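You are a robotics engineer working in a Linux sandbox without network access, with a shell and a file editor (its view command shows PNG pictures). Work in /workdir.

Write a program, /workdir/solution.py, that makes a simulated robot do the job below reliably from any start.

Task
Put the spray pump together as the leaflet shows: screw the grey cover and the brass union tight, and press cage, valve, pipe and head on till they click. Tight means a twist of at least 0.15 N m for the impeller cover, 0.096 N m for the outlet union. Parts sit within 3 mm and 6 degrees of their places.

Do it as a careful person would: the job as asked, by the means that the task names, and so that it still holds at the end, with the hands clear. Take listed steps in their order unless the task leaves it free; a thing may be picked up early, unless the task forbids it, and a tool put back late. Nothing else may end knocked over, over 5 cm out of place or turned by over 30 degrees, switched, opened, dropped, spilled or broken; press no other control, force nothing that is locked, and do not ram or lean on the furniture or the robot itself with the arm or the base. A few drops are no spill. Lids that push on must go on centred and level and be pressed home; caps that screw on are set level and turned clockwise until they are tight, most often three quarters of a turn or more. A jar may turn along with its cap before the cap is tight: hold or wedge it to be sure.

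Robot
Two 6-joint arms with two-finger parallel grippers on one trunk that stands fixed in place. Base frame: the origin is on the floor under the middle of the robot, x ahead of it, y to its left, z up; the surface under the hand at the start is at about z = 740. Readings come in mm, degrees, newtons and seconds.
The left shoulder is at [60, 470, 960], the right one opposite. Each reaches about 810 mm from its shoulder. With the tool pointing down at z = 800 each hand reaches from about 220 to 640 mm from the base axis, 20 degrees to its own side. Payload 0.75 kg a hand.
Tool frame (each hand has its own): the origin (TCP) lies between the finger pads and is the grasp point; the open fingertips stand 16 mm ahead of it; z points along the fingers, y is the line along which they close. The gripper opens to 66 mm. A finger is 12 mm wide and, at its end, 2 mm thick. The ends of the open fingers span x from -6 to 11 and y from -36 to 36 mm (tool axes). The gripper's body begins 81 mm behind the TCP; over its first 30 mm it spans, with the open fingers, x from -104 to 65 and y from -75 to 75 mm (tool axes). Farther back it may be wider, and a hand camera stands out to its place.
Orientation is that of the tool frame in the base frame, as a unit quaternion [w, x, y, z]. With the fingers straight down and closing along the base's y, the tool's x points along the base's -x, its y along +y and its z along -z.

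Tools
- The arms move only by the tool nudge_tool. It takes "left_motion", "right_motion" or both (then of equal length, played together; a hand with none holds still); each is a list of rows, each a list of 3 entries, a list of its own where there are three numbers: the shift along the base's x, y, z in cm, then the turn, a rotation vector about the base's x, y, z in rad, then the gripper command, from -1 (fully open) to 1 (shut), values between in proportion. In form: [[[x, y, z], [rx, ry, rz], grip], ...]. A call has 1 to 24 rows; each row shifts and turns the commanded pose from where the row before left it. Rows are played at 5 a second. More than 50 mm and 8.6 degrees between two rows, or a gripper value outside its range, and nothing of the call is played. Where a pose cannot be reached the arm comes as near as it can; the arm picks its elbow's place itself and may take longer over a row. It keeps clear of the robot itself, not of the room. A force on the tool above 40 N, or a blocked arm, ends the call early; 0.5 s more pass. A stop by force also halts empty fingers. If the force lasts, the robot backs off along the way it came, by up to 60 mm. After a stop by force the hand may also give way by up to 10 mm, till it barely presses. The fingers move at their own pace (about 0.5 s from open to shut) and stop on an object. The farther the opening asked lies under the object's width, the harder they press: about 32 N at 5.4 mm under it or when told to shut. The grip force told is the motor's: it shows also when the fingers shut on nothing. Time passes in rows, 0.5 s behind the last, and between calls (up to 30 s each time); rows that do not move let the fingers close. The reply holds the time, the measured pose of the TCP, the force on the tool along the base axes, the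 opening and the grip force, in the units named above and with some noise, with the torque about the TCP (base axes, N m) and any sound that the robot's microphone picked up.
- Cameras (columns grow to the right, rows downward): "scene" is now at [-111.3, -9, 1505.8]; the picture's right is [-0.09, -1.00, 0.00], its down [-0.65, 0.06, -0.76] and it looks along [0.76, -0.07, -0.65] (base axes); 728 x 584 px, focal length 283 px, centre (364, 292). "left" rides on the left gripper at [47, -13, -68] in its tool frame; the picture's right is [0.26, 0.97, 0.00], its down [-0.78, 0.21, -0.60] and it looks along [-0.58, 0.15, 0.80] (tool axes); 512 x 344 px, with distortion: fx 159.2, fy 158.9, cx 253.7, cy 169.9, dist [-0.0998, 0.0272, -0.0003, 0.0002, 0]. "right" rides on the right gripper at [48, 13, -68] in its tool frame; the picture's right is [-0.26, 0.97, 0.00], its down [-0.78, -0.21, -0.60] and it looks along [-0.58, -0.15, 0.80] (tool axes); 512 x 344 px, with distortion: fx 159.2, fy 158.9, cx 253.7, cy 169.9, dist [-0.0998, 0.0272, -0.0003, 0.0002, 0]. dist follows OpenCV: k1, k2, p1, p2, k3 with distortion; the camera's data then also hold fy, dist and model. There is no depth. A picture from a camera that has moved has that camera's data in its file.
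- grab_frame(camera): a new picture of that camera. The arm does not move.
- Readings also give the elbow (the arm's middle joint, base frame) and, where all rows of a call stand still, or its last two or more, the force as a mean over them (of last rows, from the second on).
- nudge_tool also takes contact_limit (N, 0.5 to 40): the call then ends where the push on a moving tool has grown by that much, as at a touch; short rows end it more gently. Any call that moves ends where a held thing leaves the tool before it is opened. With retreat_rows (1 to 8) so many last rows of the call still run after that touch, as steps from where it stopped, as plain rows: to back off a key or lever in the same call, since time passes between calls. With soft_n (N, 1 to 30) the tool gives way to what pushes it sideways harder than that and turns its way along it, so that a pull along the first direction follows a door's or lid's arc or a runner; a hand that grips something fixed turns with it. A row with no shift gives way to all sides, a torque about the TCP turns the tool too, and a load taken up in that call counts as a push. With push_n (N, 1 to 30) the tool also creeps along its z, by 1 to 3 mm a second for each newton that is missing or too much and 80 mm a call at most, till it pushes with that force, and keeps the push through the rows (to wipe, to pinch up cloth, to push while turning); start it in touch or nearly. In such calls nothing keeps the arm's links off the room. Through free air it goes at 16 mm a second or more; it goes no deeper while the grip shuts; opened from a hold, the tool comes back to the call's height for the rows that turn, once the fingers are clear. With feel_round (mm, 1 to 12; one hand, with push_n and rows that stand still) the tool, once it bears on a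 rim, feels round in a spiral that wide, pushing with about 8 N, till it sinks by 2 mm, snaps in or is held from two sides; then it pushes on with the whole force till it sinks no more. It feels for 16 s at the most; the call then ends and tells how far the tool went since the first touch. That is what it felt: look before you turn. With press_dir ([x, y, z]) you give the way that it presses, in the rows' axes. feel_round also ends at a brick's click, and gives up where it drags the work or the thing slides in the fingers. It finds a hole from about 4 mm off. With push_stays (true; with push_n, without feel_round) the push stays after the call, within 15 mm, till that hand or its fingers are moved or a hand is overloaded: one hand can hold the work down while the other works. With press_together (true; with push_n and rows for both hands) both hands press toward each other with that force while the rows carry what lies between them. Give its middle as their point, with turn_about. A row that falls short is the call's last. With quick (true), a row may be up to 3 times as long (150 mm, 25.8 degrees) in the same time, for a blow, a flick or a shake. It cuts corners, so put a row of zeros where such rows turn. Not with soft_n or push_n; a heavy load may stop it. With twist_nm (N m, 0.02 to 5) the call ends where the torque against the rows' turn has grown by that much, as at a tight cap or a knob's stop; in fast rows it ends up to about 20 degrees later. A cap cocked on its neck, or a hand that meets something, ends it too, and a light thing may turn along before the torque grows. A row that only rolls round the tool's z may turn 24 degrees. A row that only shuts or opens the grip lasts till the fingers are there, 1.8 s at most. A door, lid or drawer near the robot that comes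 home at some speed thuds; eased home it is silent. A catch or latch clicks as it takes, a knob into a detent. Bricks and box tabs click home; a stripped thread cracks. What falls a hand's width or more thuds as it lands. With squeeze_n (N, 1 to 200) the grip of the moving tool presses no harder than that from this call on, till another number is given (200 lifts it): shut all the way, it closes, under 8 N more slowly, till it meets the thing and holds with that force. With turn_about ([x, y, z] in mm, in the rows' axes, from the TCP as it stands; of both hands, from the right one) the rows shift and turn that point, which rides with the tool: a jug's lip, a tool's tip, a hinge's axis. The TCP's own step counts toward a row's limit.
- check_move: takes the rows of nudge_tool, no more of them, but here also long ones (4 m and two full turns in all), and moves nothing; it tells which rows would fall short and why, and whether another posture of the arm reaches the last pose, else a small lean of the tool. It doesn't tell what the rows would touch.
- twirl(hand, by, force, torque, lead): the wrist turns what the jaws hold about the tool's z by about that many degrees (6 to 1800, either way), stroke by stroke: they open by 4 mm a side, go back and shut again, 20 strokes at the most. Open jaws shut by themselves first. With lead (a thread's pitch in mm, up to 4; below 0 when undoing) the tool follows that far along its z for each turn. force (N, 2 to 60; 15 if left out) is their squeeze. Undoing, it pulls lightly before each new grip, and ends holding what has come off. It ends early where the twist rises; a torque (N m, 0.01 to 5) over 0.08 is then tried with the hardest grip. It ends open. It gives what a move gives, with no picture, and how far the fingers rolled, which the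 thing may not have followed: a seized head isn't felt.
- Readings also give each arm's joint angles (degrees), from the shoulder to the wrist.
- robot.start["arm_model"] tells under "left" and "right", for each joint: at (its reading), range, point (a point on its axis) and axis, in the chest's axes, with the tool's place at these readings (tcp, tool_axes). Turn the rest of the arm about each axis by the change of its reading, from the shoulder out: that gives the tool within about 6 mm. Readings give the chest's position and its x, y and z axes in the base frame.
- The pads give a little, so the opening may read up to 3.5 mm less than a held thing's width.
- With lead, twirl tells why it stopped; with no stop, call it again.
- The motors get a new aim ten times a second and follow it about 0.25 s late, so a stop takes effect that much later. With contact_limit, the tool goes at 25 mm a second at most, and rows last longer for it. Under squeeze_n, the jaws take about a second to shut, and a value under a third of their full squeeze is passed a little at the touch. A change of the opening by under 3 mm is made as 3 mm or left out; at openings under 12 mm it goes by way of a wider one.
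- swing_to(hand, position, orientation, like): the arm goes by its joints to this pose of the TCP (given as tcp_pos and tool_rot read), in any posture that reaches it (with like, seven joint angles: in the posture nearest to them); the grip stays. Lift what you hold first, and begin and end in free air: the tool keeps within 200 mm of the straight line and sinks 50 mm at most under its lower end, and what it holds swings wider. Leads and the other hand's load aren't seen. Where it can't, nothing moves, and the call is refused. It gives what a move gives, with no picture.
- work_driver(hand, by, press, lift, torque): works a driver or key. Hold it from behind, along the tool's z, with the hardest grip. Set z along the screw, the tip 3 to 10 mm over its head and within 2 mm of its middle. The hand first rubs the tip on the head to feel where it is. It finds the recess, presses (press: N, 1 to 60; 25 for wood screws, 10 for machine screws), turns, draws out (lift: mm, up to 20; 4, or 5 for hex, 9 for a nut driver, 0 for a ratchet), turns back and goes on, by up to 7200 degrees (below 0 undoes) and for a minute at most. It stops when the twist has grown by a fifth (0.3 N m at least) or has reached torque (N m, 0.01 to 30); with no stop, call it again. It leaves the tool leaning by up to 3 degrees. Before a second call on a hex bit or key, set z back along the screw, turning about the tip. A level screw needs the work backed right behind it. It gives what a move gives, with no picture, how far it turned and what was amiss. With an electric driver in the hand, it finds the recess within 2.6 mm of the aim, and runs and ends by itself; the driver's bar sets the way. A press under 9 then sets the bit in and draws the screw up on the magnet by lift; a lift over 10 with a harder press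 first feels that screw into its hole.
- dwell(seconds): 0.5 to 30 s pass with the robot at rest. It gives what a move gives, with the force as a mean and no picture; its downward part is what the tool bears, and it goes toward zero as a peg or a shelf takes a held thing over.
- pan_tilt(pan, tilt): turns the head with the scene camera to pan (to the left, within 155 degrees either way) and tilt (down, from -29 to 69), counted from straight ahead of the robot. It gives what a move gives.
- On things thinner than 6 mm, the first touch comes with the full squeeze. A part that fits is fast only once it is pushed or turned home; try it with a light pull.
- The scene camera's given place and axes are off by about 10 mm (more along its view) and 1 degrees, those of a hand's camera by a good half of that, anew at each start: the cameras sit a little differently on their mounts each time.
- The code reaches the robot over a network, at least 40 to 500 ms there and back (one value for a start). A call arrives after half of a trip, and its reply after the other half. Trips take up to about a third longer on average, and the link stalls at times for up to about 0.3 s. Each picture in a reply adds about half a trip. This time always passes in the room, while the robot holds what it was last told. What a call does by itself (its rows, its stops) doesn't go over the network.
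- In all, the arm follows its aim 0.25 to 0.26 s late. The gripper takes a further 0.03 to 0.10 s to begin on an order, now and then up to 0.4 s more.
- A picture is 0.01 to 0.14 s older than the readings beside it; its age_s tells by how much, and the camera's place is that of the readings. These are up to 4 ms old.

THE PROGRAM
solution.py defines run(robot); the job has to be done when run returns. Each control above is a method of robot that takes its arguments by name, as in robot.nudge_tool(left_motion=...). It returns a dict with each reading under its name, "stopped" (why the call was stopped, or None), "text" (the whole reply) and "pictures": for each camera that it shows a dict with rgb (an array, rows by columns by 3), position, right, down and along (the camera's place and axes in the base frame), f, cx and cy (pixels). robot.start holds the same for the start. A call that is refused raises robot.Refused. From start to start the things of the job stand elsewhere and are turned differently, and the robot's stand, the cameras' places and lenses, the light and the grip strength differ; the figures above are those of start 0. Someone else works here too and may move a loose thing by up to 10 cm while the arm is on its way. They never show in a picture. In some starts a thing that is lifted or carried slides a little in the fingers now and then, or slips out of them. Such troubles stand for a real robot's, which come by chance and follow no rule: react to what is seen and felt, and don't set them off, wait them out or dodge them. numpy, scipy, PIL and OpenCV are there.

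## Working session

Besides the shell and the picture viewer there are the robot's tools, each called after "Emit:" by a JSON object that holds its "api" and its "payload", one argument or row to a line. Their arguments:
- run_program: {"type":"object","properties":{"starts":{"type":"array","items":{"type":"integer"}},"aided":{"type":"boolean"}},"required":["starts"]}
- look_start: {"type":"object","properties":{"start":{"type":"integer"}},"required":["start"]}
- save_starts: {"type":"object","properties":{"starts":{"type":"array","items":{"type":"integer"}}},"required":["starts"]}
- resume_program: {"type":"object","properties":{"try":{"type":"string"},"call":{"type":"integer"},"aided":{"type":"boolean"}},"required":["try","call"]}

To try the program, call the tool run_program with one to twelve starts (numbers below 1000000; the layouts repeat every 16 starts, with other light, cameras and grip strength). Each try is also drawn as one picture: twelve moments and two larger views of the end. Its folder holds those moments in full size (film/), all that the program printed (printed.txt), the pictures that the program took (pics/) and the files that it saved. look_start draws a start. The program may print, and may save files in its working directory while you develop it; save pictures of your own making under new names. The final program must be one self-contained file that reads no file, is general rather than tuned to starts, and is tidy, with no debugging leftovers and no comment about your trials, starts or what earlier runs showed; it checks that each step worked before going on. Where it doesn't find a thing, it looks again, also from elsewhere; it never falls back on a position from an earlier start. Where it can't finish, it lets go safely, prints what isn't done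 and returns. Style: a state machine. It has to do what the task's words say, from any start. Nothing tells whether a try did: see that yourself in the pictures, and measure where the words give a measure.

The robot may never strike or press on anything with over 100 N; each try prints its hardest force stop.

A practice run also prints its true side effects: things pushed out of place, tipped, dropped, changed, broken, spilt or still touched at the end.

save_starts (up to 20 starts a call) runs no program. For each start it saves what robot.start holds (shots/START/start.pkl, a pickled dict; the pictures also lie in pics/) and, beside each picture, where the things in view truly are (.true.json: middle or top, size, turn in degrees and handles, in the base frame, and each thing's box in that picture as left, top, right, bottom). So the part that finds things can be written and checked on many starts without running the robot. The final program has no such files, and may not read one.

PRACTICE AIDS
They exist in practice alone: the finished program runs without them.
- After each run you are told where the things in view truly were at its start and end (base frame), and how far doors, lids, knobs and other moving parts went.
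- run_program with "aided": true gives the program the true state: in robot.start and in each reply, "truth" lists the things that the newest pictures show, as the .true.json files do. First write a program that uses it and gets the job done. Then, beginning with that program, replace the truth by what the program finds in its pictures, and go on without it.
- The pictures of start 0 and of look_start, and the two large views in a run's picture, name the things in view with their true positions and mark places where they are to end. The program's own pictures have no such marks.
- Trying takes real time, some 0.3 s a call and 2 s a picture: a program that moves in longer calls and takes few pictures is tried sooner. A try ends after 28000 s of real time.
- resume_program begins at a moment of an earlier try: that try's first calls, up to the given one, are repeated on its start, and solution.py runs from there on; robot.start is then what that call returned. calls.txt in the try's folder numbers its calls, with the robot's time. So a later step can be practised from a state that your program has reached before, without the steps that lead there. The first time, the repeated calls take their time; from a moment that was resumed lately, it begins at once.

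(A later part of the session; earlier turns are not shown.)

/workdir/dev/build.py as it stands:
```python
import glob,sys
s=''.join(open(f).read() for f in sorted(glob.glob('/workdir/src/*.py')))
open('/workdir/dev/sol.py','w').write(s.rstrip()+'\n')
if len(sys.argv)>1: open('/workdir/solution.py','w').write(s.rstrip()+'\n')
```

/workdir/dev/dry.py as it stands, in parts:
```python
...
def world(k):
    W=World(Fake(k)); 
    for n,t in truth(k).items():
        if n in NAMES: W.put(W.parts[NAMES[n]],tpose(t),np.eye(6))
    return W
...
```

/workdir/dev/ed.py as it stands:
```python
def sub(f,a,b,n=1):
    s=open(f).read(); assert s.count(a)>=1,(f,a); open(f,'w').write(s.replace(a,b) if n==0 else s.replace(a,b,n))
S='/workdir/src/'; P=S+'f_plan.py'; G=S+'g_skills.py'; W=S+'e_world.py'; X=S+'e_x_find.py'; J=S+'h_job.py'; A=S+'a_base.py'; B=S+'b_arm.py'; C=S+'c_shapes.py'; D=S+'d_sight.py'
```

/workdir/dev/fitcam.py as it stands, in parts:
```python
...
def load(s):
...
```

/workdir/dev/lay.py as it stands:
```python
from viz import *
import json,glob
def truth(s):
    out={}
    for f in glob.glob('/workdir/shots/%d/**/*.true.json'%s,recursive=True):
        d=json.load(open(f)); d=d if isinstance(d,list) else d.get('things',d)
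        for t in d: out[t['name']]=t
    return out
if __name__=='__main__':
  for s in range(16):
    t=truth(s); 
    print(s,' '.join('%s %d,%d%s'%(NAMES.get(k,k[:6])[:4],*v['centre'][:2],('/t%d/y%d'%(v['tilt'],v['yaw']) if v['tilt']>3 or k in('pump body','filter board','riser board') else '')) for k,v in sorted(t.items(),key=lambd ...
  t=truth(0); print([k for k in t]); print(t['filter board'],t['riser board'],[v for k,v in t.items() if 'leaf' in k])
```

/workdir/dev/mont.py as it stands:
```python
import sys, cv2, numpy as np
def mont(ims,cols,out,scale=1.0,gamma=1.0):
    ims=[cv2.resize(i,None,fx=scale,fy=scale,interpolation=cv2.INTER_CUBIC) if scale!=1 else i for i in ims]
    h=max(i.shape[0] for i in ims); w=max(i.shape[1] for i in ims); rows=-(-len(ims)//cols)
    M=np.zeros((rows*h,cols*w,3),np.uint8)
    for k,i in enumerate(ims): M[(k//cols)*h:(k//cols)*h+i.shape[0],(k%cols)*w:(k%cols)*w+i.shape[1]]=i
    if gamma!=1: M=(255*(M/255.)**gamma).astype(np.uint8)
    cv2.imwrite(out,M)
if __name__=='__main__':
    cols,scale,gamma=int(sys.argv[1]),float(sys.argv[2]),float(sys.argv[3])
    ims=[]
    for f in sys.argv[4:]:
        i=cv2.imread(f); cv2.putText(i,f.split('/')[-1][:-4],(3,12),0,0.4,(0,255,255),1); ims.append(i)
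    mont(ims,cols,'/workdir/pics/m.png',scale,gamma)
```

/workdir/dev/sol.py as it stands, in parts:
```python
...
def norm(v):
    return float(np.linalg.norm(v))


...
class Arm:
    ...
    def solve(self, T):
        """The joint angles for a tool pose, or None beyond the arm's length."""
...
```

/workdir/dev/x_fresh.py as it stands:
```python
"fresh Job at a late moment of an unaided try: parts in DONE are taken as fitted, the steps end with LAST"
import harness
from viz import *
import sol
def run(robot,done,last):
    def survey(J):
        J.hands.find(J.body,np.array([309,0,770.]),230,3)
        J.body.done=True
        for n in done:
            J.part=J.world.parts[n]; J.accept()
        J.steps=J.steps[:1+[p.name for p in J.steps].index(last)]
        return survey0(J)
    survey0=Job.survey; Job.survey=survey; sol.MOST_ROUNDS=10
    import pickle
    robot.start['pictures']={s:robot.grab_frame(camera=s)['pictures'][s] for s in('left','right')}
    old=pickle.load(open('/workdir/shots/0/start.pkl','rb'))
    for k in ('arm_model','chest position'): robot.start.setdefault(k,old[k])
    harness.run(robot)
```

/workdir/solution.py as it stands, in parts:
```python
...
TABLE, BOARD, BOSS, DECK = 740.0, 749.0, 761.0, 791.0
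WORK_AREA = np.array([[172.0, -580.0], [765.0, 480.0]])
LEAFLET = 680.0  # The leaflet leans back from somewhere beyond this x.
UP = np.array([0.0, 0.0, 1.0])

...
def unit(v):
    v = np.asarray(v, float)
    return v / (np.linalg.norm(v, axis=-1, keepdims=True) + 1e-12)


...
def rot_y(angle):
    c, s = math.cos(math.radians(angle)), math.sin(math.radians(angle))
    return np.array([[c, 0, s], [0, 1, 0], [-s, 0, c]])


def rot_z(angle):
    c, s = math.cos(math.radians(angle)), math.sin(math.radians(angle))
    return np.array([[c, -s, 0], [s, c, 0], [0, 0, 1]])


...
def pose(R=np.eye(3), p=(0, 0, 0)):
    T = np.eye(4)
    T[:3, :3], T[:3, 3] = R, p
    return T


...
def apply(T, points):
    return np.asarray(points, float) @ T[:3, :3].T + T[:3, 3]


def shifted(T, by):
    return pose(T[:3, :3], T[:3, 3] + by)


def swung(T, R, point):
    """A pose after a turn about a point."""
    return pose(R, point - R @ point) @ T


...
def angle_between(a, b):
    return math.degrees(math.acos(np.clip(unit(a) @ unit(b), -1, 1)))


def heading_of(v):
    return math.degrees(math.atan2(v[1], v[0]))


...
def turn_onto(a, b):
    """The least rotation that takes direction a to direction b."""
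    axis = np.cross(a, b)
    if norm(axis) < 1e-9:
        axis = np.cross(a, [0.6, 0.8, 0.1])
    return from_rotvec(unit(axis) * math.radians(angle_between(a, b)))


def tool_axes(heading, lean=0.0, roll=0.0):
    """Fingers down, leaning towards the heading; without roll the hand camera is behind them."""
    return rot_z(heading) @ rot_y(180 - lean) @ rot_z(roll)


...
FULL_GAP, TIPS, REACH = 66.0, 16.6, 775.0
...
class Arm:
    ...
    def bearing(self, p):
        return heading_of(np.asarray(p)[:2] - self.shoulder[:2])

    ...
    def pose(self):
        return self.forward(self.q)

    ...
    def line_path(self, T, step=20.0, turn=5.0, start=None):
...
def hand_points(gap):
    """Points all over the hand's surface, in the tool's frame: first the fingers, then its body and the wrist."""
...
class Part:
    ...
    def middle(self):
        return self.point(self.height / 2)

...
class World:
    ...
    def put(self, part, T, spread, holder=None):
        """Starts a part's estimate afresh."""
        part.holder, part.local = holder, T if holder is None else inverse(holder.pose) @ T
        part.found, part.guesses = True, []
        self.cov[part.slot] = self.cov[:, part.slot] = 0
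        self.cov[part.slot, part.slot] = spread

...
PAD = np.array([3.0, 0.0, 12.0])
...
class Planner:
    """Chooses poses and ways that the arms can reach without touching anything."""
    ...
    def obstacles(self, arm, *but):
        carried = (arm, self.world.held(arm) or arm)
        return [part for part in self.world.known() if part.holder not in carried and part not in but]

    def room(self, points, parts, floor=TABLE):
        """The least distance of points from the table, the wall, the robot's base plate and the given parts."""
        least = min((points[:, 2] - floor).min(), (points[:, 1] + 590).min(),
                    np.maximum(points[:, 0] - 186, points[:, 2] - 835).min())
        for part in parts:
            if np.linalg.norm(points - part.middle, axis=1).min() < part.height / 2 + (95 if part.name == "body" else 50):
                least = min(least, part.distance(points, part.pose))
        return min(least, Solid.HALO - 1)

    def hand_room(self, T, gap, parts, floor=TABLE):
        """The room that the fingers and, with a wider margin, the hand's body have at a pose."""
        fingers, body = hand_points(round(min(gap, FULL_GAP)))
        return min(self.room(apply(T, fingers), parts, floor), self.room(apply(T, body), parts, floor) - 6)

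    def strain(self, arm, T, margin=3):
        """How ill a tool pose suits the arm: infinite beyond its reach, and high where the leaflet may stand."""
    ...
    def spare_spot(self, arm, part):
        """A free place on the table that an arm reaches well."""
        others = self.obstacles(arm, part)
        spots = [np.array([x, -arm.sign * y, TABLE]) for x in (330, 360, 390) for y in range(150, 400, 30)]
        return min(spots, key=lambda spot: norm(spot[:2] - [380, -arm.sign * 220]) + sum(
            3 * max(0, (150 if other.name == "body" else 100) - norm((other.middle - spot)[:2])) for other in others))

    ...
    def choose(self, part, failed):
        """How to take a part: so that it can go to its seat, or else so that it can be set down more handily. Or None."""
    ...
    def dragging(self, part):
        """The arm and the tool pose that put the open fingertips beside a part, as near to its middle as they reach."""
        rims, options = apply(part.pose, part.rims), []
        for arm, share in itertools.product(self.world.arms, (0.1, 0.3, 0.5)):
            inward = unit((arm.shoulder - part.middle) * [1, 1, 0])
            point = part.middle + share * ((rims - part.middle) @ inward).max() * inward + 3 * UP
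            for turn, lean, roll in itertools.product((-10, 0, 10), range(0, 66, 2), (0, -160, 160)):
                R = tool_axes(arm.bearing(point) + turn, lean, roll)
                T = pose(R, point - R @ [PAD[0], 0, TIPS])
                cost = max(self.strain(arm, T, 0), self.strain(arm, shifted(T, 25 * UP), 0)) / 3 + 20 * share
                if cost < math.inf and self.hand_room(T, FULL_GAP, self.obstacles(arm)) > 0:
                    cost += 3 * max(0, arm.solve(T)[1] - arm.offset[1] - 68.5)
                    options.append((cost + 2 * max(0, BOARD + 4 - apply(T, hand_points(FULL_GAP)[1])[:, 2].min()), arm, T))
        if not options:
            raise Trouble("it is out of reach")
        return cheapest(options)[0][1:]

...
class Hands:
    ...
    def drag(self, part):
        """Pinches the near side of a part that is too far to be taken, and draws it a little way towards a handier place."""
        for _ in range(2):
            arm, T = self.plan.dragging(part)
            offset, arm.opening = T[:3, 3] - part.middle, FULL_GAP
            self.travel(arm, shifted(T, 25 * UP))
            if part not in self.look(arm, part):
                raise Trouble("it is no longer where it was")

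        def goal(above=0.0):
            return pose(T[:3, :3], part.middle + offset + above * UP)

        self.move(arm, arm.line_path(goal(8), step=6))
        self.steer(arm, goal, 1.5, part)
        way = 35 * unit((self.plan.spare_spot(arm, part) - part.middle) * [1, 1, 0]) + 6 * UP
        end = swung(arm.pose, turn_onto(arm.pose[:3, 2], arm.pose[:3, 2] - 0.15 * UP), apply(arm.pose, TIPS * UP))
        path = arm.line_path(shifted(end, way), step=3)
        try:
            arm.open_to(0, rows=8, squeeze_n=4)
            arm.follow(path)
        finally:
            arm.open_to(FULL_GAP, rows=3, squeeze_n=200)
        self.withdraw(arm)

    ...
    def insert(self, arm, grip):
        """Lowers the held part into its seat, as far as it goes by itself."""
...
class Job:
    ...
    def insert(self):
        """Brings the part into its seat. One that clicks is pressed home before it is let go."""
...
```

View /workdir/pics/m.png

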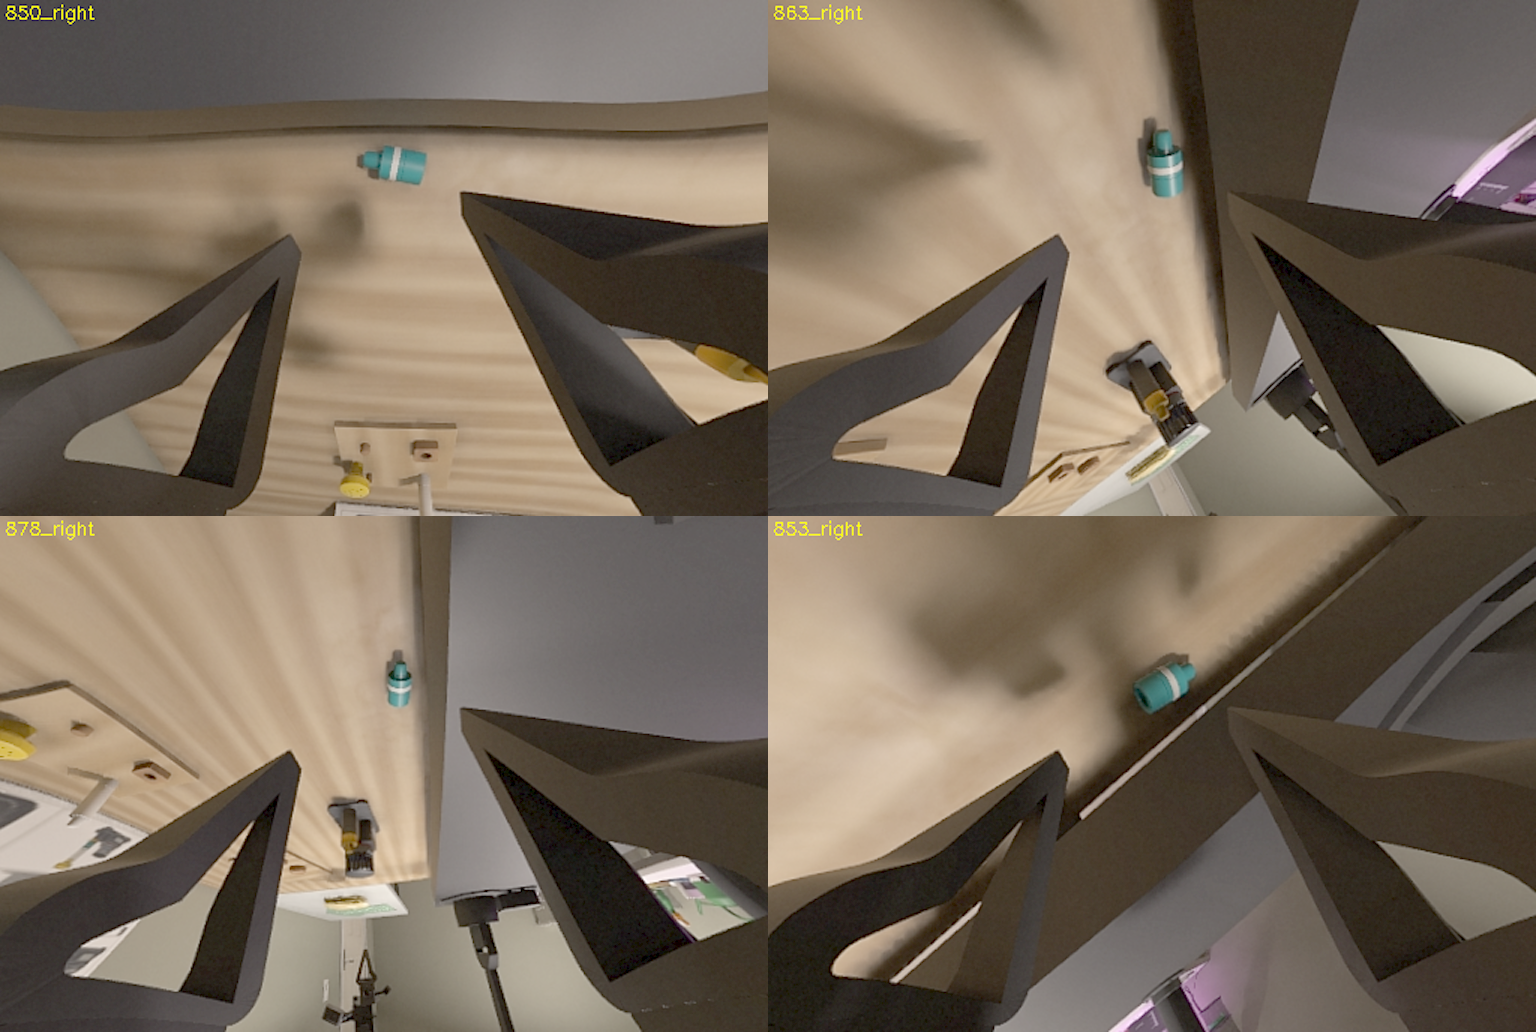

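```bash
cd /workdir && cat > /tmp/tri.py <<'E'
import json,numpy as np,cv2
P='runs/083_start154/pics/'
def ray(n,u,v):
    j=json.load(open(P+n+'_right.json')); K=np.array([[j['f'],0,j['cx']],[0,j['fy'],j['cy']],[0,0,1]])
    x,y=cv2.undistortPoints(np.array([[[u,v]]],float),K,np.array(j['dist']))[0,0]
    d=x*np.array(j['right'])+y*np.array(j['down'])+np.array(j['along']); return np.array(j['position']),d/np.linalg.norm(d)
def tri(rs,dims):
    A=0;b=0
    for p,d in rs:
        p=p[dims]; d=d[dims]; d=d/np.linalg.norm(d); M=np.eye(len(dims))-np.outer(d,d); A=A+M; b=b+M@p
    return np.linalg.solve(A,b)
s=1.5
print('valve',tri([ray('850',395/s,163/s),ray('863',(1165-768)/s,165/s),ray('878',400/s,(686-516)/s),ray('853',(1165-768)/s,(683-516)/s)],[0,1,2]))
top=[ray('850',400/s,99/s),ray('863',(1333-768)/s,90/s),ray('878',446/s,(690-516)/s),ray('853',(1400-768)/s,(670-516)/s)]
bot=[ray('850',400/s,125/s),ray('863',(1203-768)/s,120/s),ray('878',423/s,(690-516)/s),ray('853',(1230-768)/s,(692-516)/s)]
print('top',tri(top,[0,2]),tri(top[:3],[0,2])); print('bot',tri(bot,[0,2]),tri(bot[:3],[0,2]))
E
python3 /tmp/tri.py; cat dev/viz.py | head -30; cat dev/dry.py | head -50; grep -n "154\|valve" runs/056_start74/log.txt | head -20
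```

```text
valve [ 200.07626552 -270.1168022   749.26298778]
top [179.57521291 838.98417711] [178.51885241 835.67831595]
bot [179.33280687 770.5774447 ] [178.52942037 766.68751877]
import sys; sys.path.insert(0,'/workdir/dev')
from sol import *
from mont import mont
NAMES={'pump body':'body','impeller':'impeller','seal ring':'seal','coarse filter ring':'blue ring','fine filter ring':'white ring','impeller cover':'cover','filter cage':'cage','outlet union':'union','check valve':'valve','riser pipe':'pipe','spray head':'head'}
TH={'body':63,'impeller':50,'seal':3.5,'blue ring':14,'white ring':12,'cover':40,'cage':32,'union':34,'valve':40,'pipe':68,'head':30}
np.set_printoptions(precision=1,suppress=True,linewidth=200)
def tpose(t):
    "pose from truth (lying heading = yaw-90; small tilts have unknown direction)"
    n=NAMES[t['name']]; c=np.array(t['centre'],float)
    if t['tilt']<40: R=rot_z(t['yaw'] if n=='body' else 0); 
    else: R=rot_z(t['yaw']-90)@rot_y(t['tilt'])
    if t['tilt']==0: return pose(R,[*c[:2],t['foot_top_z'][0]])
    return pose(R,c-R[:,2]*TH[n]/2)
def overlay(pic,items,scale=2,box=None,gamma=.7):
    "items: (solids,M,others)"
    im=(255*(pic.rgb[:,:,::-1].clip(0,255)/255.)**gamma).astype(np.uint8); im[pic.free<.5]=im[pic.free<.5]*.75+[50,0,0]
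    x0,y0,x1,y1=box or (0,0,512,344); im=cv2.resize(im[y0:y1,x0:x1],None,fx=scale,fy=scale,interpolation=cv2.INTER_CUBIC)
    for so,M,ot in items:
        _,px,_,_,w=pic.outline(so,M,ot)
        for u,k in zip(px,w): cv2.circle(im,tuple(np.round(((u-[x0,y0]+.5)*scale-.5)*8).astype(int)),8,(0,255,0) if k>.9 else (255,0,255),-1,cv2.LINE_AA,3)
    return im
from lay import *
import pickle,time
class Fake:
    def __init__(s,k): s.start=pickle.load(open('/workdir/shots/%d/start.pkl'%k,'rb'))
def world(k):
    W=World(Fake(k)); 
    for n,t in truth(k).items():
        if n in NAMES: W.put(W.parts[NAMES[n]],tpose(t),np.eye(6))
    return W
if __name__=='__main__':
  for k in eval(sys.argv[1]):
    W=world(k); P=Planner(W); out=[]; t0=time.time()
    for n in ['body',*SEATS]:
        p=W.parts[n]; s=n[:4]
        for it in range(3):
            try: h=P.choose(p,[])
            except Trouble: s+=' NOWAY'; break
            s+=' %s%d/%.0f'%(h.arm.side[0].upper(),h.slant,h.cost)
            if h.direct: break
            W.hand_over(p,None); a=h.arm; loc=inverse(h.tool)@p.pose; q0=p.local; p.holder,p.local=a,loc; land=P.laying(a,p,h.grip.width)@loc; p.holder=None
            tilt=angle_between(land[:3,2],UP); p.local=land
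            if n=='body':
                off=wrap(heading_of(land[:3,0])+90); s+='>%d'%off
                if abs(off)<=20.1: break
            else:
                s+='>t%.0f,h%.0f'%(tilt,heading_of(land[:3,2]))
                rest=dict(LANDINGS[n])[round(tilt)]; R=rot_z(heading_of(land[:3,2]))@rot_y(rest); p.local=pose(R,[*land[:2,3],740-(p.rims@R[2]).min()])
        if n!='body': W.put(p,W.body.pose@pose(p=[SEATS[n].x,0,SEATS[n].home]),np.eye(6),W.body)
        out.append(s)
    print(k,'%.0fs'%(time.time()-t0),' | '.join(out),flush=True)
4:[16]   adopt valve est[ 492. -329.  755.]/89/-127 true[ 494. -331.  760.]/90/-128
191:[794] CHECK_BASE valve t=1173 cpu=78
192:[794] LOCATE valve t=1173 cpu=78
195:[835]   adopt valve est[ 211. -270.  747.]/87/-101 true[ 208. -272.  751.]/90/80
196:[861]   adopt valve est[ 206. -277.  756.]/91/-104 true[ 208. -272.  751.]/90/80
197:[881]   adopt valve est[ 212. -264.  756.]/98/-99 true[ 208. -272.  751.]/90/80
198:[901] FINISH valve t=1379 cpu=86
```

```bash
cd /workdir && cat > /tmp/e3.py <<'E'
import sys; sys.path.insert(0,'/workdir/dev')
from ed import *
sub(P,'''        """The arm and the tool pose that put the open fingertips beside a part, as near to its middle as they reach."""
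        rims, options = apply(part.pose, part.rims), []
        for arm, share in itertools.product(self.world.arms, (0.1, 0.3, 0.5)):
            inward = unit((arm.shoulder - part.middle) * [1, 1, 0])
            point = part.middle + share * ((rims - part.middle) @ inward).max() * inward + 3 * UP
            for turn, lean, roll in itertools.product((-10, 0, 10), range(0, 66, 2), (0, -160, 160)):
                R = tool_axes(arm.bearing(point) + turn, lean, roll)
                T = pose(R, point - R @ [PAD[0], 0, TIPS])
                cost = max(self.strain(arm, T, 0), self.strain(arm, shifted(T, 25 * UP), 0)) / 3 + 20 * share
                if cost < math.inf and self.hand_room(T, FULL_GAP, self.obstacles(arm)) > 0:
                    cost += 3 * max(0, arm.solve(T)[1] - arm.offset[1] - 68.5)
                    options.append((cost + 2 * max(0, BOARD + 4 - apply(T, hand_points(FULL_GAP)[1])[:, 2].min()), arm, T))
''','''        """The arm and the tool pose that put the open fingertips beside a part, as deep as they reach.

        The tool points away from the shoulder at a far part, and back at one that lies close to the robot's base plate.
        """
        rims, options = apply(part.pose, part.rims), []
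        for arm, share in itertools.product(self.world.arms, (-0.3, 0.1, 0.3, 0.5)):
            headings = range(135, 226, 15) if part.middle[0] < PLATE + 70 else arm.bearing(part.middle) + np.array([-10, 0, 10])
            for heading, lean, roll in itertools.product(headings, range(0, 66, 2), (0, -160, 160)):
                R, back = tool_axes(heading, lean, roll), -rot_z(heading)[:, 0]
                point = part.middle + share * ((rims - part.middle) @ back).max() * back + math.copysign(3, share) * UP
                T = pose(R, point - R @ [PAD[0], 0, TIPS])
                cost = max(self.strain(arm, T, 0), self.strain(arm, shifted(T, 25 * UP), 0)) / 3 + 20 * share
                room = self.hand_room(T, FULL_GAP, self.obstacles(arm)) if cost < math.inf else 0
                if room > 0:
                    cost += 3 * max(0, arm.solve(T)[1] - arm.offset[1] - 68.5) + max(0, 3 - room)
                    cost += 10 * abs(math.sin(2 * math.radians(angle_between(R[:, 1], part.axis))))
                    options.append((cost + 2 * max(0, BOARD + 4 - apply(T, hand_points(FULL_GAP)[1])[:, 2].min()), arm, T))
''')
sub(P,'np.maximum(points[:, 0] - 186, points[:, 2] - 835).min())','np.maximum(points[:, 0] - PLATE, points[:, 2] - 840).min())')
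sub(A,'''LEAFLET = 680.0  # The leaflet leans back from somewhere beyond this x.
''','''PLATE, LEAFLET = 184.0, 680.0  # The robot's base plate ends at the one x; the leaflet leans back from beyond the other.
''')
sub(G,'''        """Pinches the near side of a part that is too far to be taken, and draws it a little way towards a handier place."""''',
'''        """Pinches a part that cannot be taken where it lies, and draws it a little way towards a handier place."""''')
sub(G,'''        way = 35 * unit((self.plan.spare_spot(arm, part) - part.middle) * [1, 1, 0]) + 6 * UP
        end = swung(arm.pose, turn_onto(arm.pose[:3, 2], arm.pose[:3, 2] - 0.15 * UP), apply(arm.pose, TIPS * UP))
        path = arm.line_path(shifted(end, way), step=3)
''','''        way = unit((self.plan.spare_spot(arm, part) - part.middle) * [1, 1, 0])
        steeper = swung(arm.pose, turn_onto(arm.pose[:3, 2], arm.pose[:3, 2] - 0.15 * UP), apply(arm.pose, TIPS * UP))
        raised = shifted(steeper, 35 * way + 6 * UP)
        path = arm.line_path(raised, step=3) + arm.line_path(shifted(steeper, 50 * way), step=2, start=raised)
''')
E
python3 /tmp/e3.py && python3 dev/build.py && cat > dev/dry_edge.py <<'E'
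from dry import *
W=world(10); P=Planner(W)
W.put(W.body,pose(rot_z(-90),[311,-4,740]),np.eye(6))
def lying(p,tilt,heading,xy):
    R=rot_z(heading)@rot_y(tilt); return pose(R,np.r_[xy,740]-R[:,2]*[1,1,0]*p.height/2-UP*(p.rims@R[2]).min())
for n,tilt,h,xy in [('valve',90,-95,(200,-270)),('valve',90,-95,(192,-270)),('valve',90,-60,(196,-100)),('valve',90,-95,(196,200)),('valve',90,-95,(235,-260)),('head',62,-38,(186,68)),('head',62,-90,(200,68)),('union',51,90,(196,-150)),('pipe',90,90,(198,-200)),('blue ring',0,0,(671,59)),('blue ring',0,0,(205,150))]:
    p=W.parts[n]; old=p.local; p.local=lying(p,tilt,h,xy); t0=time.time()
    hold=P.choose(p,[]); s='%s %s h%d: hold %s'%(n,xy,h,hold and '%s %d/%.0f'%(hold.arm.side,hold.slant,hold.cost))
    try:
        a,T=P.dragging(p); s+='  drag %s head %.0f lean %.0f tip%s q%s room %.1f'%(a.side,heading_of(T[:3,2]),angle_between(T[:3,2],-UP),apply(T,[3,0,TIPS])-p.middle,a.solve(T).round(),P.hand_room(T,66,P.obstacles(a)))
    except Trouble as e: s+='  '+str(e)
    print(s,'%.0fs'%(time.time()-t0),flush=True); p.local=old
E
cd dev && python3 dry_edge.py; cd ..; cat runs/078_start137/solution.py; head -3 runs/078_start137/calls.txt; head -30 runs/078_start137/log.txt | cut -c1-160
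```

```text
valve (200, -270) h-95: hold None  drag right head 180 lean 18 tip[-3.6  0.  -3. ] q[  45.   19.  136.   20.   40. -152.] room 4.9 2s
valve (192, -270) h-95: hold None  drag right head 180 lean 48 tip[-3.6  0.  -3. ] q[  35.   36.  119.   27.   69. -165.] room 0.7 2s
valve (196, -100) h-60: hold None  drag right head 180 lean 20 tip[-4.1  0.  -3. ] q[  61.   35.  103.   22.   54. -133.] room 3.1 3s
valve (196, 200) h-95: hold None  drag left head 180 lean 20 tip[-3.6  0.  -3. ] q[-53.  25. 123. -22.  46. 144.] room 3.6 2s
valve (235, -260) h-95: hold right -90/43  drag right head 180 lean 4 tip[-3.6  0.  -3. ] q[  49.   16.  137.    6.   30. -137.] room 6.0 4s
head (186, 68) h-38: hold None  drag left head 180 lean 20 tip[6.9 0.  3. ] q[-63.  37.  95. -21.  59. 130.] room 4.2 5s
head (200, 68) h-90: hold left 84/50  drag left head 180 lean 18 tip[-5.6  0.  -3. ] q[-64.  37.  96. -19.  57. 128.] room 3.4 9s
union (196, -150) h90: hold None  drag right head 180 lean 20 tip[-3.7  0.  -3. ] q[  58.   29.  114.   22.   51. -138.] room 3.6 3s
pipe (198, -200) h90: hold None  drag right head 180 lean 36 tip[0.8 0.  3. ] q[ 45.  34. 113.  28.  63.  46.] room 0.2 2s
blue ring (671, 59) h0: hold None  drag left head -34 lean 48 tip[-1.7  1.2  3. ] q[-34.  68.  46.   0.  18.  -0.] room 3.9 0s
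blue ring (205, 150) h0: hold left 20/5  drag left head 180 lean 16 tip[-6.1  0.  -3. ] q[-59.  29. 115. -19.  46. 136.] room 1.1 2s
import sys; sys.path.insert(0,'/workdir/dev')
import x_fresh
def run(robot): x_fresh.run(robot,['impeller','seal','cover'],'blue ring')
1 0.8 s swing_to
2 4.0 s nudge_tool
3 5.3 s nudge_tool
[0] PREPARE body t=1008 cpu=0
[12] SURVEY body t=1018 cpu=0
[16]   adopt white ring est[607. 216. 751.]/1/-161 true[576. 186. 755.]/0/-52
[16]   adopt impeller est[591. 206. 760.]/76/177
[16]   adopt body est[310.  12. 772.]/0/-90 true[309.   3. 771.]/0/-88
[16] ACCEPT impeller t=1034 cpu=11
[16] ACCEPT seal t=1034 cpu=11
[16] ACCEPT cover t=1034 cpu=11
[18]   adopt pipe est[ 610. -231.  780.]/1/-146 true[ 606. -234.  783.]/0/164
[18]   adopt union est[ 504. -247.  756.]/88/133 true[ 502. -252.  762.]/90/134
[20]   adopt head est[ 564. -300.  761.]/4/91 true[ 562. -302.  764.]/0/22
[20]   adopt valve est[ 623. -299.  754.]/87/-100 true[ 615. -303.  760.]/90/-93
[20]   adopt blue ring est[679.  64. 752.]/1/5 true[671.  59. 747.]/0/-177
[31]   adopt cage est[638. 321. 762.]/12/82 true[637. 315. 761.]/13/161
[33] CHECK_BASE blue ring t=1079 cpu=18
[35] LOCATE blue ring t=1084 cpu=18
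[40]   adopt blue ring est[676.  61. 748.]/1/40 true[671.  59. 747.]/0/-177
[40] ASSESS blue ring est[676.  61. 748.]/1/40 true[671.  59. 747.]/0/-177
[40] FETCH blue ring t=1094 cpu=19
[40] DEAD_END blue ring t=1094 cpu=19
[40] TROUBLE dead_end there is no way to take it
[40] RECOVER blue ring est[676.  61. 748.]/1/40 true[671.  59. 747.]/0/-177
[41] CHECK_BASE blue ring t=1097 cpu=19
[43] LOCATE blue ring t=1102 cpu=20
[48]   adopt blue ring est[675.  61. 749.]/2/33 true[671.  59. 747.]/0/-177
[48] ASSESS blue ring est[675.  61. 749.]/2/33 true[671.  59. 747.]/0/-177
[48] FETCH blue ring t=1112 cpu=21
[48] DEAD_END blue ring t=1112 cpu=21
[61] LOCATE blue ring t=1136 cpu=22
[66]   adopt blue ring est[644.  77. 750.]/1/6 true[641.  75. 747.]/0/-178
```

```bash
cd /workdir && awk '$2>1005 && $2<1011' runs/069_start137/calls.txt; tail -3 runs/069_start137/calls.txt; cat > solution.py <<'E'
import sys,os; sys.path.insert(0,'/workdir/dev')
import x_fresh
def run(robot):
    if os.getcwd().endswith('137'): x_fresh.run(robot,['impeller','seal','cover'],'blue ring')
    else: x_fresh.run(robot,['impeller','seal','cover','blue ring','white ring','cage','union'],'valve')
E
```

```text
537 1007.8 s nudge_tool
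535 1003.0 s grab_frame
536 1004.2 s nudge_tool
537 1007.8 s nudge_tool
```

Emit:
{"api": "resume_program", "payload": {
  "try": "083_start154",
  "call": 924,
  "aided": true
}}

```text
start 154: the program ran to its end; ended at 2020 s after 307 calls; force stops 0; side effects: none; picture: runs/084_start154/film.png
truly, at the start (base frame, mm): pump body middle [538.0, -60.0, 771.0], turned -37.0 degrees; impeller middle [529.0, 113.0, 774.0], turned -114.0 degrees; seal ring middle [534.0, 219.0, 763.0], turned -80.0 degrees; coarse filter ring middle [606.0, 134.0, 756.0], turned 29.0 degrees; fine filter ring middle [626.0, 246.0, 755.0], turned 133.0 degrees; impeller cover middle [488.0, 298.0, 769.0], turned 82.0 degrees; filter cage middle [603.0, 315.0, 765.0], turned -80.0 degrees; outlet union middle [508.0, -173.0, 753.0], turned 70.0 degrees; check valve middle [494.0, -330.0, 760.0], turned -38.0 degrees; riser pipe middle [601.0, -220.0, 783.0], turned -87.0 degrees; spray head middle [580.0, -312.0, 764.0], turned -109.0 degrees; filter board middle [576.0, 226.0, 752.0], turned -80.0 degrees; riser board middle [565.0, -260.0, 750.0], turned -87.0 degrees
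truly, at the end (base frame, mm): pump body middle [312.0, -6.0, 771.0], turned -91.0 degrees; impeller cover middle [313.0, 16.0, 815.0], turned 38.0 degrees; filter cage middle [313.0, 16.0, 824.0], turned -136.0 degrees; outlet union middle [311.0, -49.0, 804.0], turned 132.0 degrees; check valve middle [312.0, -49.0, 830.0], turned 130.0 degrees; riser pipe middle [603.0, -220.0, 783.0], turned -88.0 degrees; spray head middle [581.0, -312.0, 764.0], turned -109.0 degrees; riser board middle [567.0, -259.0, 750.0], turned -88.0 degrees; filter board middle [575.0, 224.0, 752.0], turned -80.0 degrees
valve: there is no way to take it
The pump is put together.
```

```bash
cd /workdir && cut -c1-190 runs/084_start154/log.txt
```

```text
[0] PREPARE body t=1548 cpu=0
[12] SURVEY body t=1558 cpu=0
[16]   adopt body est[307.  -7. 771.]/0/-87 true[311.  -4. 771.]/0/-90
[16] ACCEPT impeller t=1570 cpu=9
[16] ACCEPT seal t=1570 cpu=9
[16] ACCEPT cover t=1570 cpu=9
[16] ACCEPT blue ring t=1570 cpu=9
[16] ACCEPT white ring t=1570 cpu=9
[16] ACCEPT cage t=1570 cpu=9
[16] ACCEPT union t=1570 cpu=9
[21]   adopt head est[ 582. -308.  760.]/0/178 true[ 581. -312.  764.]/0/161
[21]   adopt pipe est[ 601. -214.  779.]/1/-102 true[ 603. -220.  783.]/0/-178
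[34] CHECK_BASE valve t=1616 cpu=13
[36] LOCATE valve t=1620 cpu=14
[46]   adopt valve est[ 200. -268.  748.]/91/-102 true[ 199. -270.  751.]/90/80
[46] ASSESS valve est[ 200. -268.  748.]/91/-102 true[ 199. -270.  751.]/90/80
[46] FETCH valve t=1645 cpu=16
[46] DEAD_END valve t=1645 cpu=16
[46] TROUBLE dead_end there is no way to take it
[46] RECOVER valve est[ 200. -268.  748.]/91/-102 true[ 199. -270.  751.]/90/80
[47] CHECK_BASE valve t=1649 cpu=16
[49]   jump body 3.1/0 est[307.  -4. 771.]/0/-88 true[311.  -4. 771.]/0/-90 body 0.71/128/4.5
[49] LOCATE valve t=1653 cpu=17
[54]   adopt valve est[ 197. -268.  750.]/92/-101 true[ 199. -270.  751.]/90/80
[54] ASSESS valve est[ 197. -268.  750.]/92/-101 true[ 199. -270.  751.]/90/80
[54] FETCH valve t=1665 cpu=19
[54] DEAD_END valve t=1665 cpu=19
[75] LOCATE valve t=1703 cpu=23
[81]   adopt valve est[ 238. -252.  747.]/92/-100 true[ 240. -254.  751.]/90/80
[81] ASSESS valve est[ 238. -252.  747.]/92/-100 true[ 240. -254.  751.]/90/80
[81] FETCH valve t=1720 cpu=25
[81]   hold right slant -90 cost 43 stage 20
[94]   touch F [-0.9 -3.2 10.2] short by [-0.2 -0.6  1. ]
[95]   jump valve 3.1/3 est[ 239. -253.  751.]/89/-100 true[ 240. -254.  751.]/90/80 valv 0.93/77/1.3
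[96]     press 2 [2.6 0.2 6.6] [ 241.2 -250.9  760.6]
[98]   took gap 20.2 F 0.9 pad[ 1.9 -0.8 19.6] axis[57. -0. -2.] valv 0.85/49/0.6
[100]   held gap 20.2 F -2.6 est[ 240. -255.  790.]/89/-98 true[ 241. -255.  791.]/90/80 pad[ 1.9 -0.6 19.7] axis[57.  0. -2.] valv 0.86/49/0.5
[100] SET_DOWN valve t=1750 cpu=31
[103]   held gap 20.2 F 0.7 est[ 387. -211.  794.]/90/119 true[ 390. -215.  795.]/90/-61 pad[ 2.  -0.6 19.9] axis[57.  0. -1.] valv 0.88/49/0.6
[109]   touch F [-2.2 -1.1 10.8] short by [-0.2 -0.1  1. ]
[111] LOCATE valve t=1772 cpu=34
[115]   adopt valve est[ 392. -211.  750.]/90/122 true[ 393. -214.  751.]/90/-61
[115] ASSESS valve est[ 392. -211.  750.]/90/122 true[ 393. -214.  751.]/90/-61
[115] FETCH valve t=1778 cpu=35
[115]   hold right slant 60 cost 17 stage 20
[136]   took gap 20.2 F 2.6 pad[ 1.6  0.2 19.2] axis[-49.   0. -29.] valv 0.66/47/0.7
[138]   held gap 20.3 F -2.7 est[ 391. -213.  786.]/92/121 true[ 392. -216.  787.]/90/-62 pad[ 1.8  0.2 19.5] axis[-49.   1. -29.] valv 0.81/48/0.7
[138] SET_DOWN valve t=1810 cpu=40
[140]   held gap 20.2 F 0.3 est[ 390. -212.  807.]/11/138 true[ 392. -216.  808.]/11/4 pad[ 2.3  0.2 19. ] axis[-48.  -0. -31.] valv 0.83/47/1.5
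[147] LOCATE valve t=1831 cpu=44
[152]   adopt valve est[ 397. -215.  759.]/3/-172 true[ 399. -218.  760.]/0/11
[152] ASSESS valve est[ 397. -215.  759.]/3/-172 true[ 399. -218.  760.]/0/11
[152] FETCH valve t=1842 cpu=46
[152]   hold right slant 0 cost 0 direct 20
[165]   took gap 20.2 F 3.1 pad[ 0.   0.6 20.5] axis[ -1.   1. -57.] valv 0.76/52/0.6
[167]   held gap 20.2 F -1.7 est[ 395. -218.  797.]/1/136 true[ 397. -221.  797.]/1/11 pad[ 0.1  0.5 20.4] axis[ -1.   1. -57.] valv 0.80/52/0.2
[167] INSERT valve t=1861 cpu=48
[169]   held gap 20.2 F -0.4 est[  0.1   2.3 110.6]/1 true[  1.    3.4 110. ]/2 pad[ 0.   0.6 20.4] axis[ -1.  -0. -57.] valv 0.76/51/0.5 body 0.85/129/1.1 unio 0.83/50/1.3
[200]   touch F [-3.7 -4.6  6.4] short by [-0.8  0.4  1. ]
[201]   held gap 20.2 F 6.4 est[-0.5  0.1 77.6]/2 true[ 1.   0.4 78. ]/2 pad[ 0.1  0.5 20.6] axis[ -3.   0. -57.] valv 0.84/51/0.6 body 0.82/127/0.9 unio 0.72/24/0.6
[224]   touch F [-0.3  0.9  4.1] short by [ 0.1 -0.6  4.5]
[225]   held gap 20.2 F 4.1 est[ 1.2 -0.3 81. ]/2 true[ 2.   1.4 81. ]/2 pad[ 0.1  0.6 20.7] axis[ -3.   0. -57.] valv 0.82/51/0.1 body 0.85/129/0.5 unio 0.66/28/0.3
[250]   touch F [-3.2 -5.5  4.2] short by [-0.3  0.2  4.3]
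[251]   held gap 20.2 F 4.2 est[ 1.8 -0.4 81.1]/1 true[ 3.   0.4 81. ]/1 pad[ 0.1  0.7 20.8] axis[ -3.  -0. -57.] valv 0.83/52/0.1 body 0.81/127/0.5 unio 0.73/26/0.3
[286]   jump valve 0.2/5 est[-0.  -0.4 77.9]/6 true[ 1.8  2.4 78. ]/7 valv 0.74/53/2.6
[286]   held gap 20.0 F 6.8 est[ 0.3  1.  78.3]/5 true[ 1.8  2.4 78. ]/7 pad[ 0.1  0.5 20.7] axis[ -8.   1. -56.] valv 0.74/53/2.6 body 0.79/130/3.2 unio 0.65/26/0.6
[291]   touch F [-1.2 -0.7  5.5] short by [-1.9  0.   1. ]
[292]     press 6 [0.8 3.6 4.6] [308.  -44.4 850.6]
[293]     press 10 [-1.1 -0.9  1.2] [307.9 -44.6 849.4]
[294]     press 14 [ 4.2  5.6 12.1] [307.9 -44.9 847.9]
[295]     ! nudge_tool  heard: snap
[295]     press 18 [-0.2  0.1 14.4] [308.1 -44.8 843.9]
[298] LOCATE valve t=2004 cpu=57
[302] ASSESS valve est[ 0.5 -0.1 68.7]/0 true[ 0.8  0.4 70. ]/2
[302] ACCEPT valve t=2011 cpu=58
[302] FINISH body t=2011 cpu=58
```

Emit:
{"api": "resume_program", "payload": {
  "try": "069_start137",
  "call": 537,
  "aided": true
}}

```text
start 137: the program ran to its end; ended at 1339 s after 173 calls; force stops 0; side effects: none; picture: runs/085_start137/film.png
truly, at the start (base frame, mm): pump body middle [525.0, -53.0, 771.0], turned 122.0 degrees; impeller middle [503.0, 116.0, 774.0], turned -96.0 degrees; seal ring middle [511.0, 196.0, 763.0], turned -96.0 degrees; coarse filter ring middle [637.0, 111.0, 754.0], turned -110.0 degrees; fine filter ring middle [576.0, 187.0, 755.0], turned 38.0 degrees; impeller cover middle [479.0, 281.0, 769.0], turned -169.0 degrees; filter cage middle [636.0, 315.0, 761.0], turned -110.0 degrees; outlet union middle [502.0, -252.0, 762.0], turned -136.0 degrees; check valve middle [615.0, -303.0, 760.0], turned -3.0 degrees; riser pipe middle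 [606.0, -234.0, 783.0], turned -106.0 degrees; spray head middle [562.0, -302.0, 764.0], turned 112.0 degrees; riser board middle [559.0, -260.0, 750.0], turned -106.0 degrees; folded yellow t-shirt middle [570.0, 777.0, 750.0], turned -91.0 degrees
truly, at the end (base frame, mm): pump body middle [309.0, 3.0, 771.0], turned -88.0 degrees; seal ring middle [309.0, 25.0, 794.0], turned -143.0 degrees; coarse filter ring middle [308.0, 25.0, 815.0], turned 155.0 degrees; fine filter ring middle [560.0, 185.0, 755.0], turned 31.0 degrees; impeller cover middle [308.0, 25.0, 815.0], turned 136.0 degrees; filter cage middle [636.0, 314.0, 761.0], turned -110.0 degrees; outlet union middle [502.0, -252.0, 762.0], turned -136.0 degrees; check valve middle [615.0, -303.0, 760.0], turned -3.0 degrees; riser pipe middle [606.0, -234.0, 783.0], turned -106.0 degrees; spray head middle [562.0, -302.0, 764.0], turned 112.0 degrees; riser board middle [559.0, -260.0, 750.0], turned -106.0 degrees; filter board middle [536.0, 192.0, 752.0], turned -103.0 degrees
blue ring: there is no way to take it
blue ring: something is in the fingers' way
blue ring: it is not to be seen in the hand
The pump is put together.
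```

```bash
cd /workdir && sed -n '14,80p' runs/085_start137/log.txt | cut -c1-190; echo; sed -n '28,60p' runs/078_start137/log.txt | cut -c1-190
```

```text
[31]   adopt cage est[640. 322. 761.]/12/83 true[637. 315. 761.]/13/161
[33] CHECK_BASE blue ring t=1088 cpu=23
[35] LOCATE blue ring t=1093 cpu=23
[40]   adopt blue ring est[675.  63. 749.]/2/43 true[671.  59. 747.]/0/-177
[40] ASSESS blue ring est[675.  63. 749.]/2/43 true[671.  59. 747.]/0/-177
[40] FETCH blue ring t=1104 cpu=25
[40] DEAD_END blue ring t=1104 cpu=26
[40] TROUBLE dead_end there is no way to take it
[40] RECOVER blue ring est[675.  63. 749.]/2/43 true[671.  59. 747.]/0/-177
[41] CHECK_BASE blue ring t=1108 cpu=26
[43] LOCATE blue ring t=1112 cpu=26
[48]   adopt blue ring est[675.  62. 749.]/2/43 true[671.  59. 747.]/0/-177
[48] ASSESS blue ring est[675.  62. 749.]/2/43 true[671.  59. 747.]/0/-177
[48] FETCH blue ring t=1123 cpu=27
[48] DEAD_END blue ring t=1123 cpu=27
[61] LOCATE blue ring t=1148 cpu=29
[66]   adopt blue ring est[630.  86. 750.]/3/-79 true[628.  84. 747.]/0/-178
[66] ASSESS blue ring est[630.  86. 750.]/3/-79 true[628.  84. 747.]/0/-178
[66] FETCH blue ring t=1159 cpu=30
[66]   hold left slant -40 cost 20 direct 8.5
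[72]   jump blue ring 0.6/9 est[630.  86. 751.]/7/121 true[628.  84. 747.]/0/-178 blue 1.00/68/1.5
[79]   touch F [-4.5  1.3  7.3] short by [ 1.8 -2.1 13.2]
[79] TROUBLE fetch something is in the fingers' way
[79] RECOVER blue ring est[630.  86. 751.]/7/121 true[628.  84. 747.]/0/-178
[80] CHECK_BASE blue ring t=1182 cpu=31
[83] LOCATE blue ring t=1191 cpu=32
[88]   adopt blue ring est[631.  84. 748.]/1/-32 true[628.  84. 747.]/0/-178
[88] ASSESS blue ring est[631.  84. 748.]/1/-32 true[628.  84. 747.]/0/-178
[88] FETCH blue ring t=1203 cpu=33
[88]   hold left slant 40 cost 21 direct 8.5
[102]   took gap 38.2 F 2.1 pad[-0.1 -0.2  8.2] axis[-36.  -2. -44.] blue 0.38/54/1.1
[104]   unseen blue ring blue 0.17/56/1.6
[104] TROUBLE fetch it is not to be seen in the hand
[104] RECOVER blue ring est[631.  87. 781.]/1/-118 true[627.  85. 747.]/0/-177
[106]   unseen blue ring blue 0.26/56/2.3
[108] CHECK_BASE blue ring t=1235 cpu=38
[110] LOCATE blue ring t=1238 cpu=39
[114]   adopt blue ring est[629.  85. 748.]/2/112 true[627.  85. 747.]/0/-177
[114] ASSESS blue ring est[629.  85. 748.]/2/112 true[627.  85. 747.]/0/-177
[114] FETCH blue ring t=1247 cpu=40
[114]   hold left slant -30 cost 23 direct 8.5
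[117]   jump blue ring 3.9/5 est[628.  87. 751.]/6/146 true[627.  85. 747.]/0/-177 blue 0.88/68/1.5
[131]     ! nudge_tool stopped in row 3 (left hand): the held thing left the tool; the commanded pose is now the measured one stopped in row 3 (left hand): the held thing left the tool; the 
[133]   took gap 37.4 F 5.2 pad[0.4 0.4 7.4] axis[ 31.   4. -48.] blue 0.63/58/1.9
[135]   held gap 37.4 F -3.3 est[624.  92. 766.]/2/147 true[622.  91. 762.]/3/-177 pad[-1.1  0.7  7.5] axis[ 31.   2. -48.] blue 0.72/60/2.3
[135] INSERT blue ring t=1278 cpu=42
[139]   held gap 37.4 F 1.5 est[ 21.1  15.8 124.1]/1 true[ 20.8  15.3 123. ]/2 pad[-1.3  0.2  8.1] axis[ 31.   2. -48.] blue 0.52/60/1.2 body 0.67/146/1.3 cove 0.89/42/1.1
[142]   jump blue ring 1.3/8 est[  0.4  -1.  103.6]/8 true[ -0.2  -0.7 103. ]/2 blue 0.69/67/1.4
[157]   held gap 37.4 F 1.0 est[ 1.  -0.7 91.8]/1 true[ 0.8 -0.7 92. ]/10 pad[-1.3  0.1  9.6] axis[ 28.   8. -49.] blue 0.63/52/0.4 body 0.51/156/0.7 cove 0.54/37/0.3
[163]   touch F [-1.8  4.3  8. ] short by [0.5 0.4 6.8]
[165] LOCATE blue ring t=1324 cpu=44
[169] ASSESS blue ring est[-0.1 -0.4 69.1]/2 true[-0.2  0.3 68. ]/0
[169] ACCEPT blue ring t=1332 cpu=45
[169] FINISH body t=1332 cpu=45

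[48] DEAD_END blue ring t=1112 cpu=21
[61] LOCATE blue ring t=1136 cpu=22
[66]   adopt blue ring est[644.  77. 750.]/1/6 true[641.  75. 747.]/0/-178
[66] ASSESS blue ring est[644.  77. 750.]/1/6 true[641.  75. 747.]/0/-178
[66] FETCH blue ring t=1146 cpu=23
[66]   hold left slant 40 cost 23 direct 8.5
[87]     ! nudge_tool stopped in row 2 (left hand): the held thing left the tool; the commanded pose is now the measured one stopped in row 2 (left hand): the held thing left the tool; the c
[89]   took gap 38.2 F 6.6 pad[-0.6  0.4  7.9] axis[-38.   0. -43.] blue 0.52/54/1.0
[91]   held gap 38.2 F -3.3 est[637.  79. 761.]/2/154 true[634.  78. 759.]/4/-177 pad[-0.1  0.3  8. ] axis[-35.   0. -45.] blue 0.46/54/2.0
[91] INSERT blue ring t=1179 cpu=26
[93]   held gap 38.2 F 1.4 est[ -2.4  -4.4 130.6]/2 true[ -4.2  -5.7 130. ]/2 pad[-0.5  0.   7.6] axis[-33.  -0. -47.] blue 0.60/54/1.4 body 0.79/98/1.0 cove 0.67/94/0.9
[117]   adopt blue ring est[ 3.6  2.7 90.9]/16 true[-1.2 -1.7 93. ]/9
[117]   held gap 38.2 F 1.9 est[ 3.6  2.6 90.6]/16 true[-1.2 -1.7 93. ]/9 pad[-4.7  1.5  8.8] axis[-20.   5. -53.] blue 0.52/58/1.3 body 0.82/110/0.6 cove 0.64/64/0.7
[134]   jump blue ring 0.9/7 est[ 0.7 -0.5 92. ]/7 true[-3.2 -3.7 95. ]/4 blue 0.66/55/1.2
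[134]   held gap 38.2 F -1.0 est[ 0.8 -0.3 91.8]/7 true[-3.2 -3.7 95. ]/4 pad[-4.3  1.6  8.7] axis[-13.   3. -55.] blue 0.66/55/1.2 body 0.71/148/0.7 cove 0.51/56/0.2
[138]   touch F [-1.   0.3  5. ] short by [ 0.3  0.3 12.8]
[140] LOCATE blue ring t=1236 cpu=29
[142]   adopt blue ring est[-2.6 -1.1 87.3]/21 true[-1.2 -1.7 87. ]/24
[144] ASSESS blue ring est[-2.4 -1.4 87. ]/22 true[-1.2 -1.7 87. ]/24
[144] FETCH blue ring t=1244 cpu=30
[144]   hold left slant 0 cost 2 direct 8.5
[163]     ! nudge_tool stopped in row 3 (left hand): the held thing left the tool; the commanded pose is now the measured one stopped in row 3 (left hand): the held thing left the tool; the 
[165]   took gap 39.6 F 4.8 pad[0.2 0.  5.3] axis[  6.  -2. -57.] blue 0.76/55/0.7
[167]   held gap 39.6 F -2.9 est[ -3.1   3.3 111.6]/17 true[ -2.7  -0.6 110. ]/22 pad[0.2 0.1 5. ] axis[  5.  -2. -57.] blue 0.65/67/0.6
[167] INSERT blue ring t=1274 cpu=32
[169]   jump body 3.6/0 est[312.   8. 772.]/0/-84 true[310.   7. 771.]/0/-84 body 0.67/131/1.6
[169]   held gap 39.6 F -1.0 est[  8.3 -10.3 123.5]/1 true[  9.3 -11.6 122. ]/5 pad[0.4 0.1 5.5] axis[  6.  -1. -57.] blue 0.54/67/0.8 body 0.67/131/1.6 cove 0.76/64/0.4
[188]   held gap 39.6 F -2.0 est[-0.2  1.  89.9]/1 true[-0.7  0.4 91. ]/1 pad[-0.2 -0.   7.4] axis[  1.  -2. -57.] blue 0.85/56/0.2 body 0.68/128/0.9 cove 0.65/46/0.7
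[200] LOCATE blue ring t=1317 cpu=35
[204] ASSESS blue ring est[-0.1  0.5 69.1]/3 true[ 0.6  0.5 68. ]/0
[204] ACCEPT blue ring t=1322 cpu=36
[204] FINISH body t=1322 cpu=36
```

```bash
cd /workdir && cat > /tmp/e4.py <<'E'
import sys; sys.path.insert(0,'/workdir/dev')
from ed import *
sub(G,'''        path = arm.line_path(raised, step=3) + arm.line_path(shifted(steeper, 50 * way), step=2, start=raised)
''','''        path = arm.line_path(raised, step=3)
        if part.tilt > 45:
            # A lying part is brought back down to the table, or it would roll away.
            path += arm.line_path(shifted(steeper, 50 * way), step=2, start=raised)
''')
E
python3 /tmp/e4.py && python3 dev/build.py && cp dev/final_083.py solution.py; grep -v "nudge_tool$\|grab_frame$" runs/083_start161/calls.txt | head -40; echo; grep -v "nudge_tool$\|grab_frame$" runs/083_start157/calls.txt | head -20; ls runs/083_start161/film
```

```text
1 0.8 s swing_to
7 7.2 s swing_to
371 563.5 s swing_to
410 623.0 s swing_to
445 668.2 s swing_to
474 708.3 s swing_to
599 940.9 s swing_to
906 1400.9 s swing_to
1069 1639.8 s swing_to

1 0.8 s swing_to
7 8.0 s swing_to
72 153.1 s swing_to
398 634.2 s swing_to
430 682.3 s swing_to
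500 797.3 s swing_to
814 1292.8 s swing_to
00_0s.png
01_81s.png
02_123s.png
03_193s.png
04_302s.png
05_419s.png
06_643s.png
07_848s.png
08_1048s.png
09_1290s.png
10_1515s.png
11_1838s.png
```

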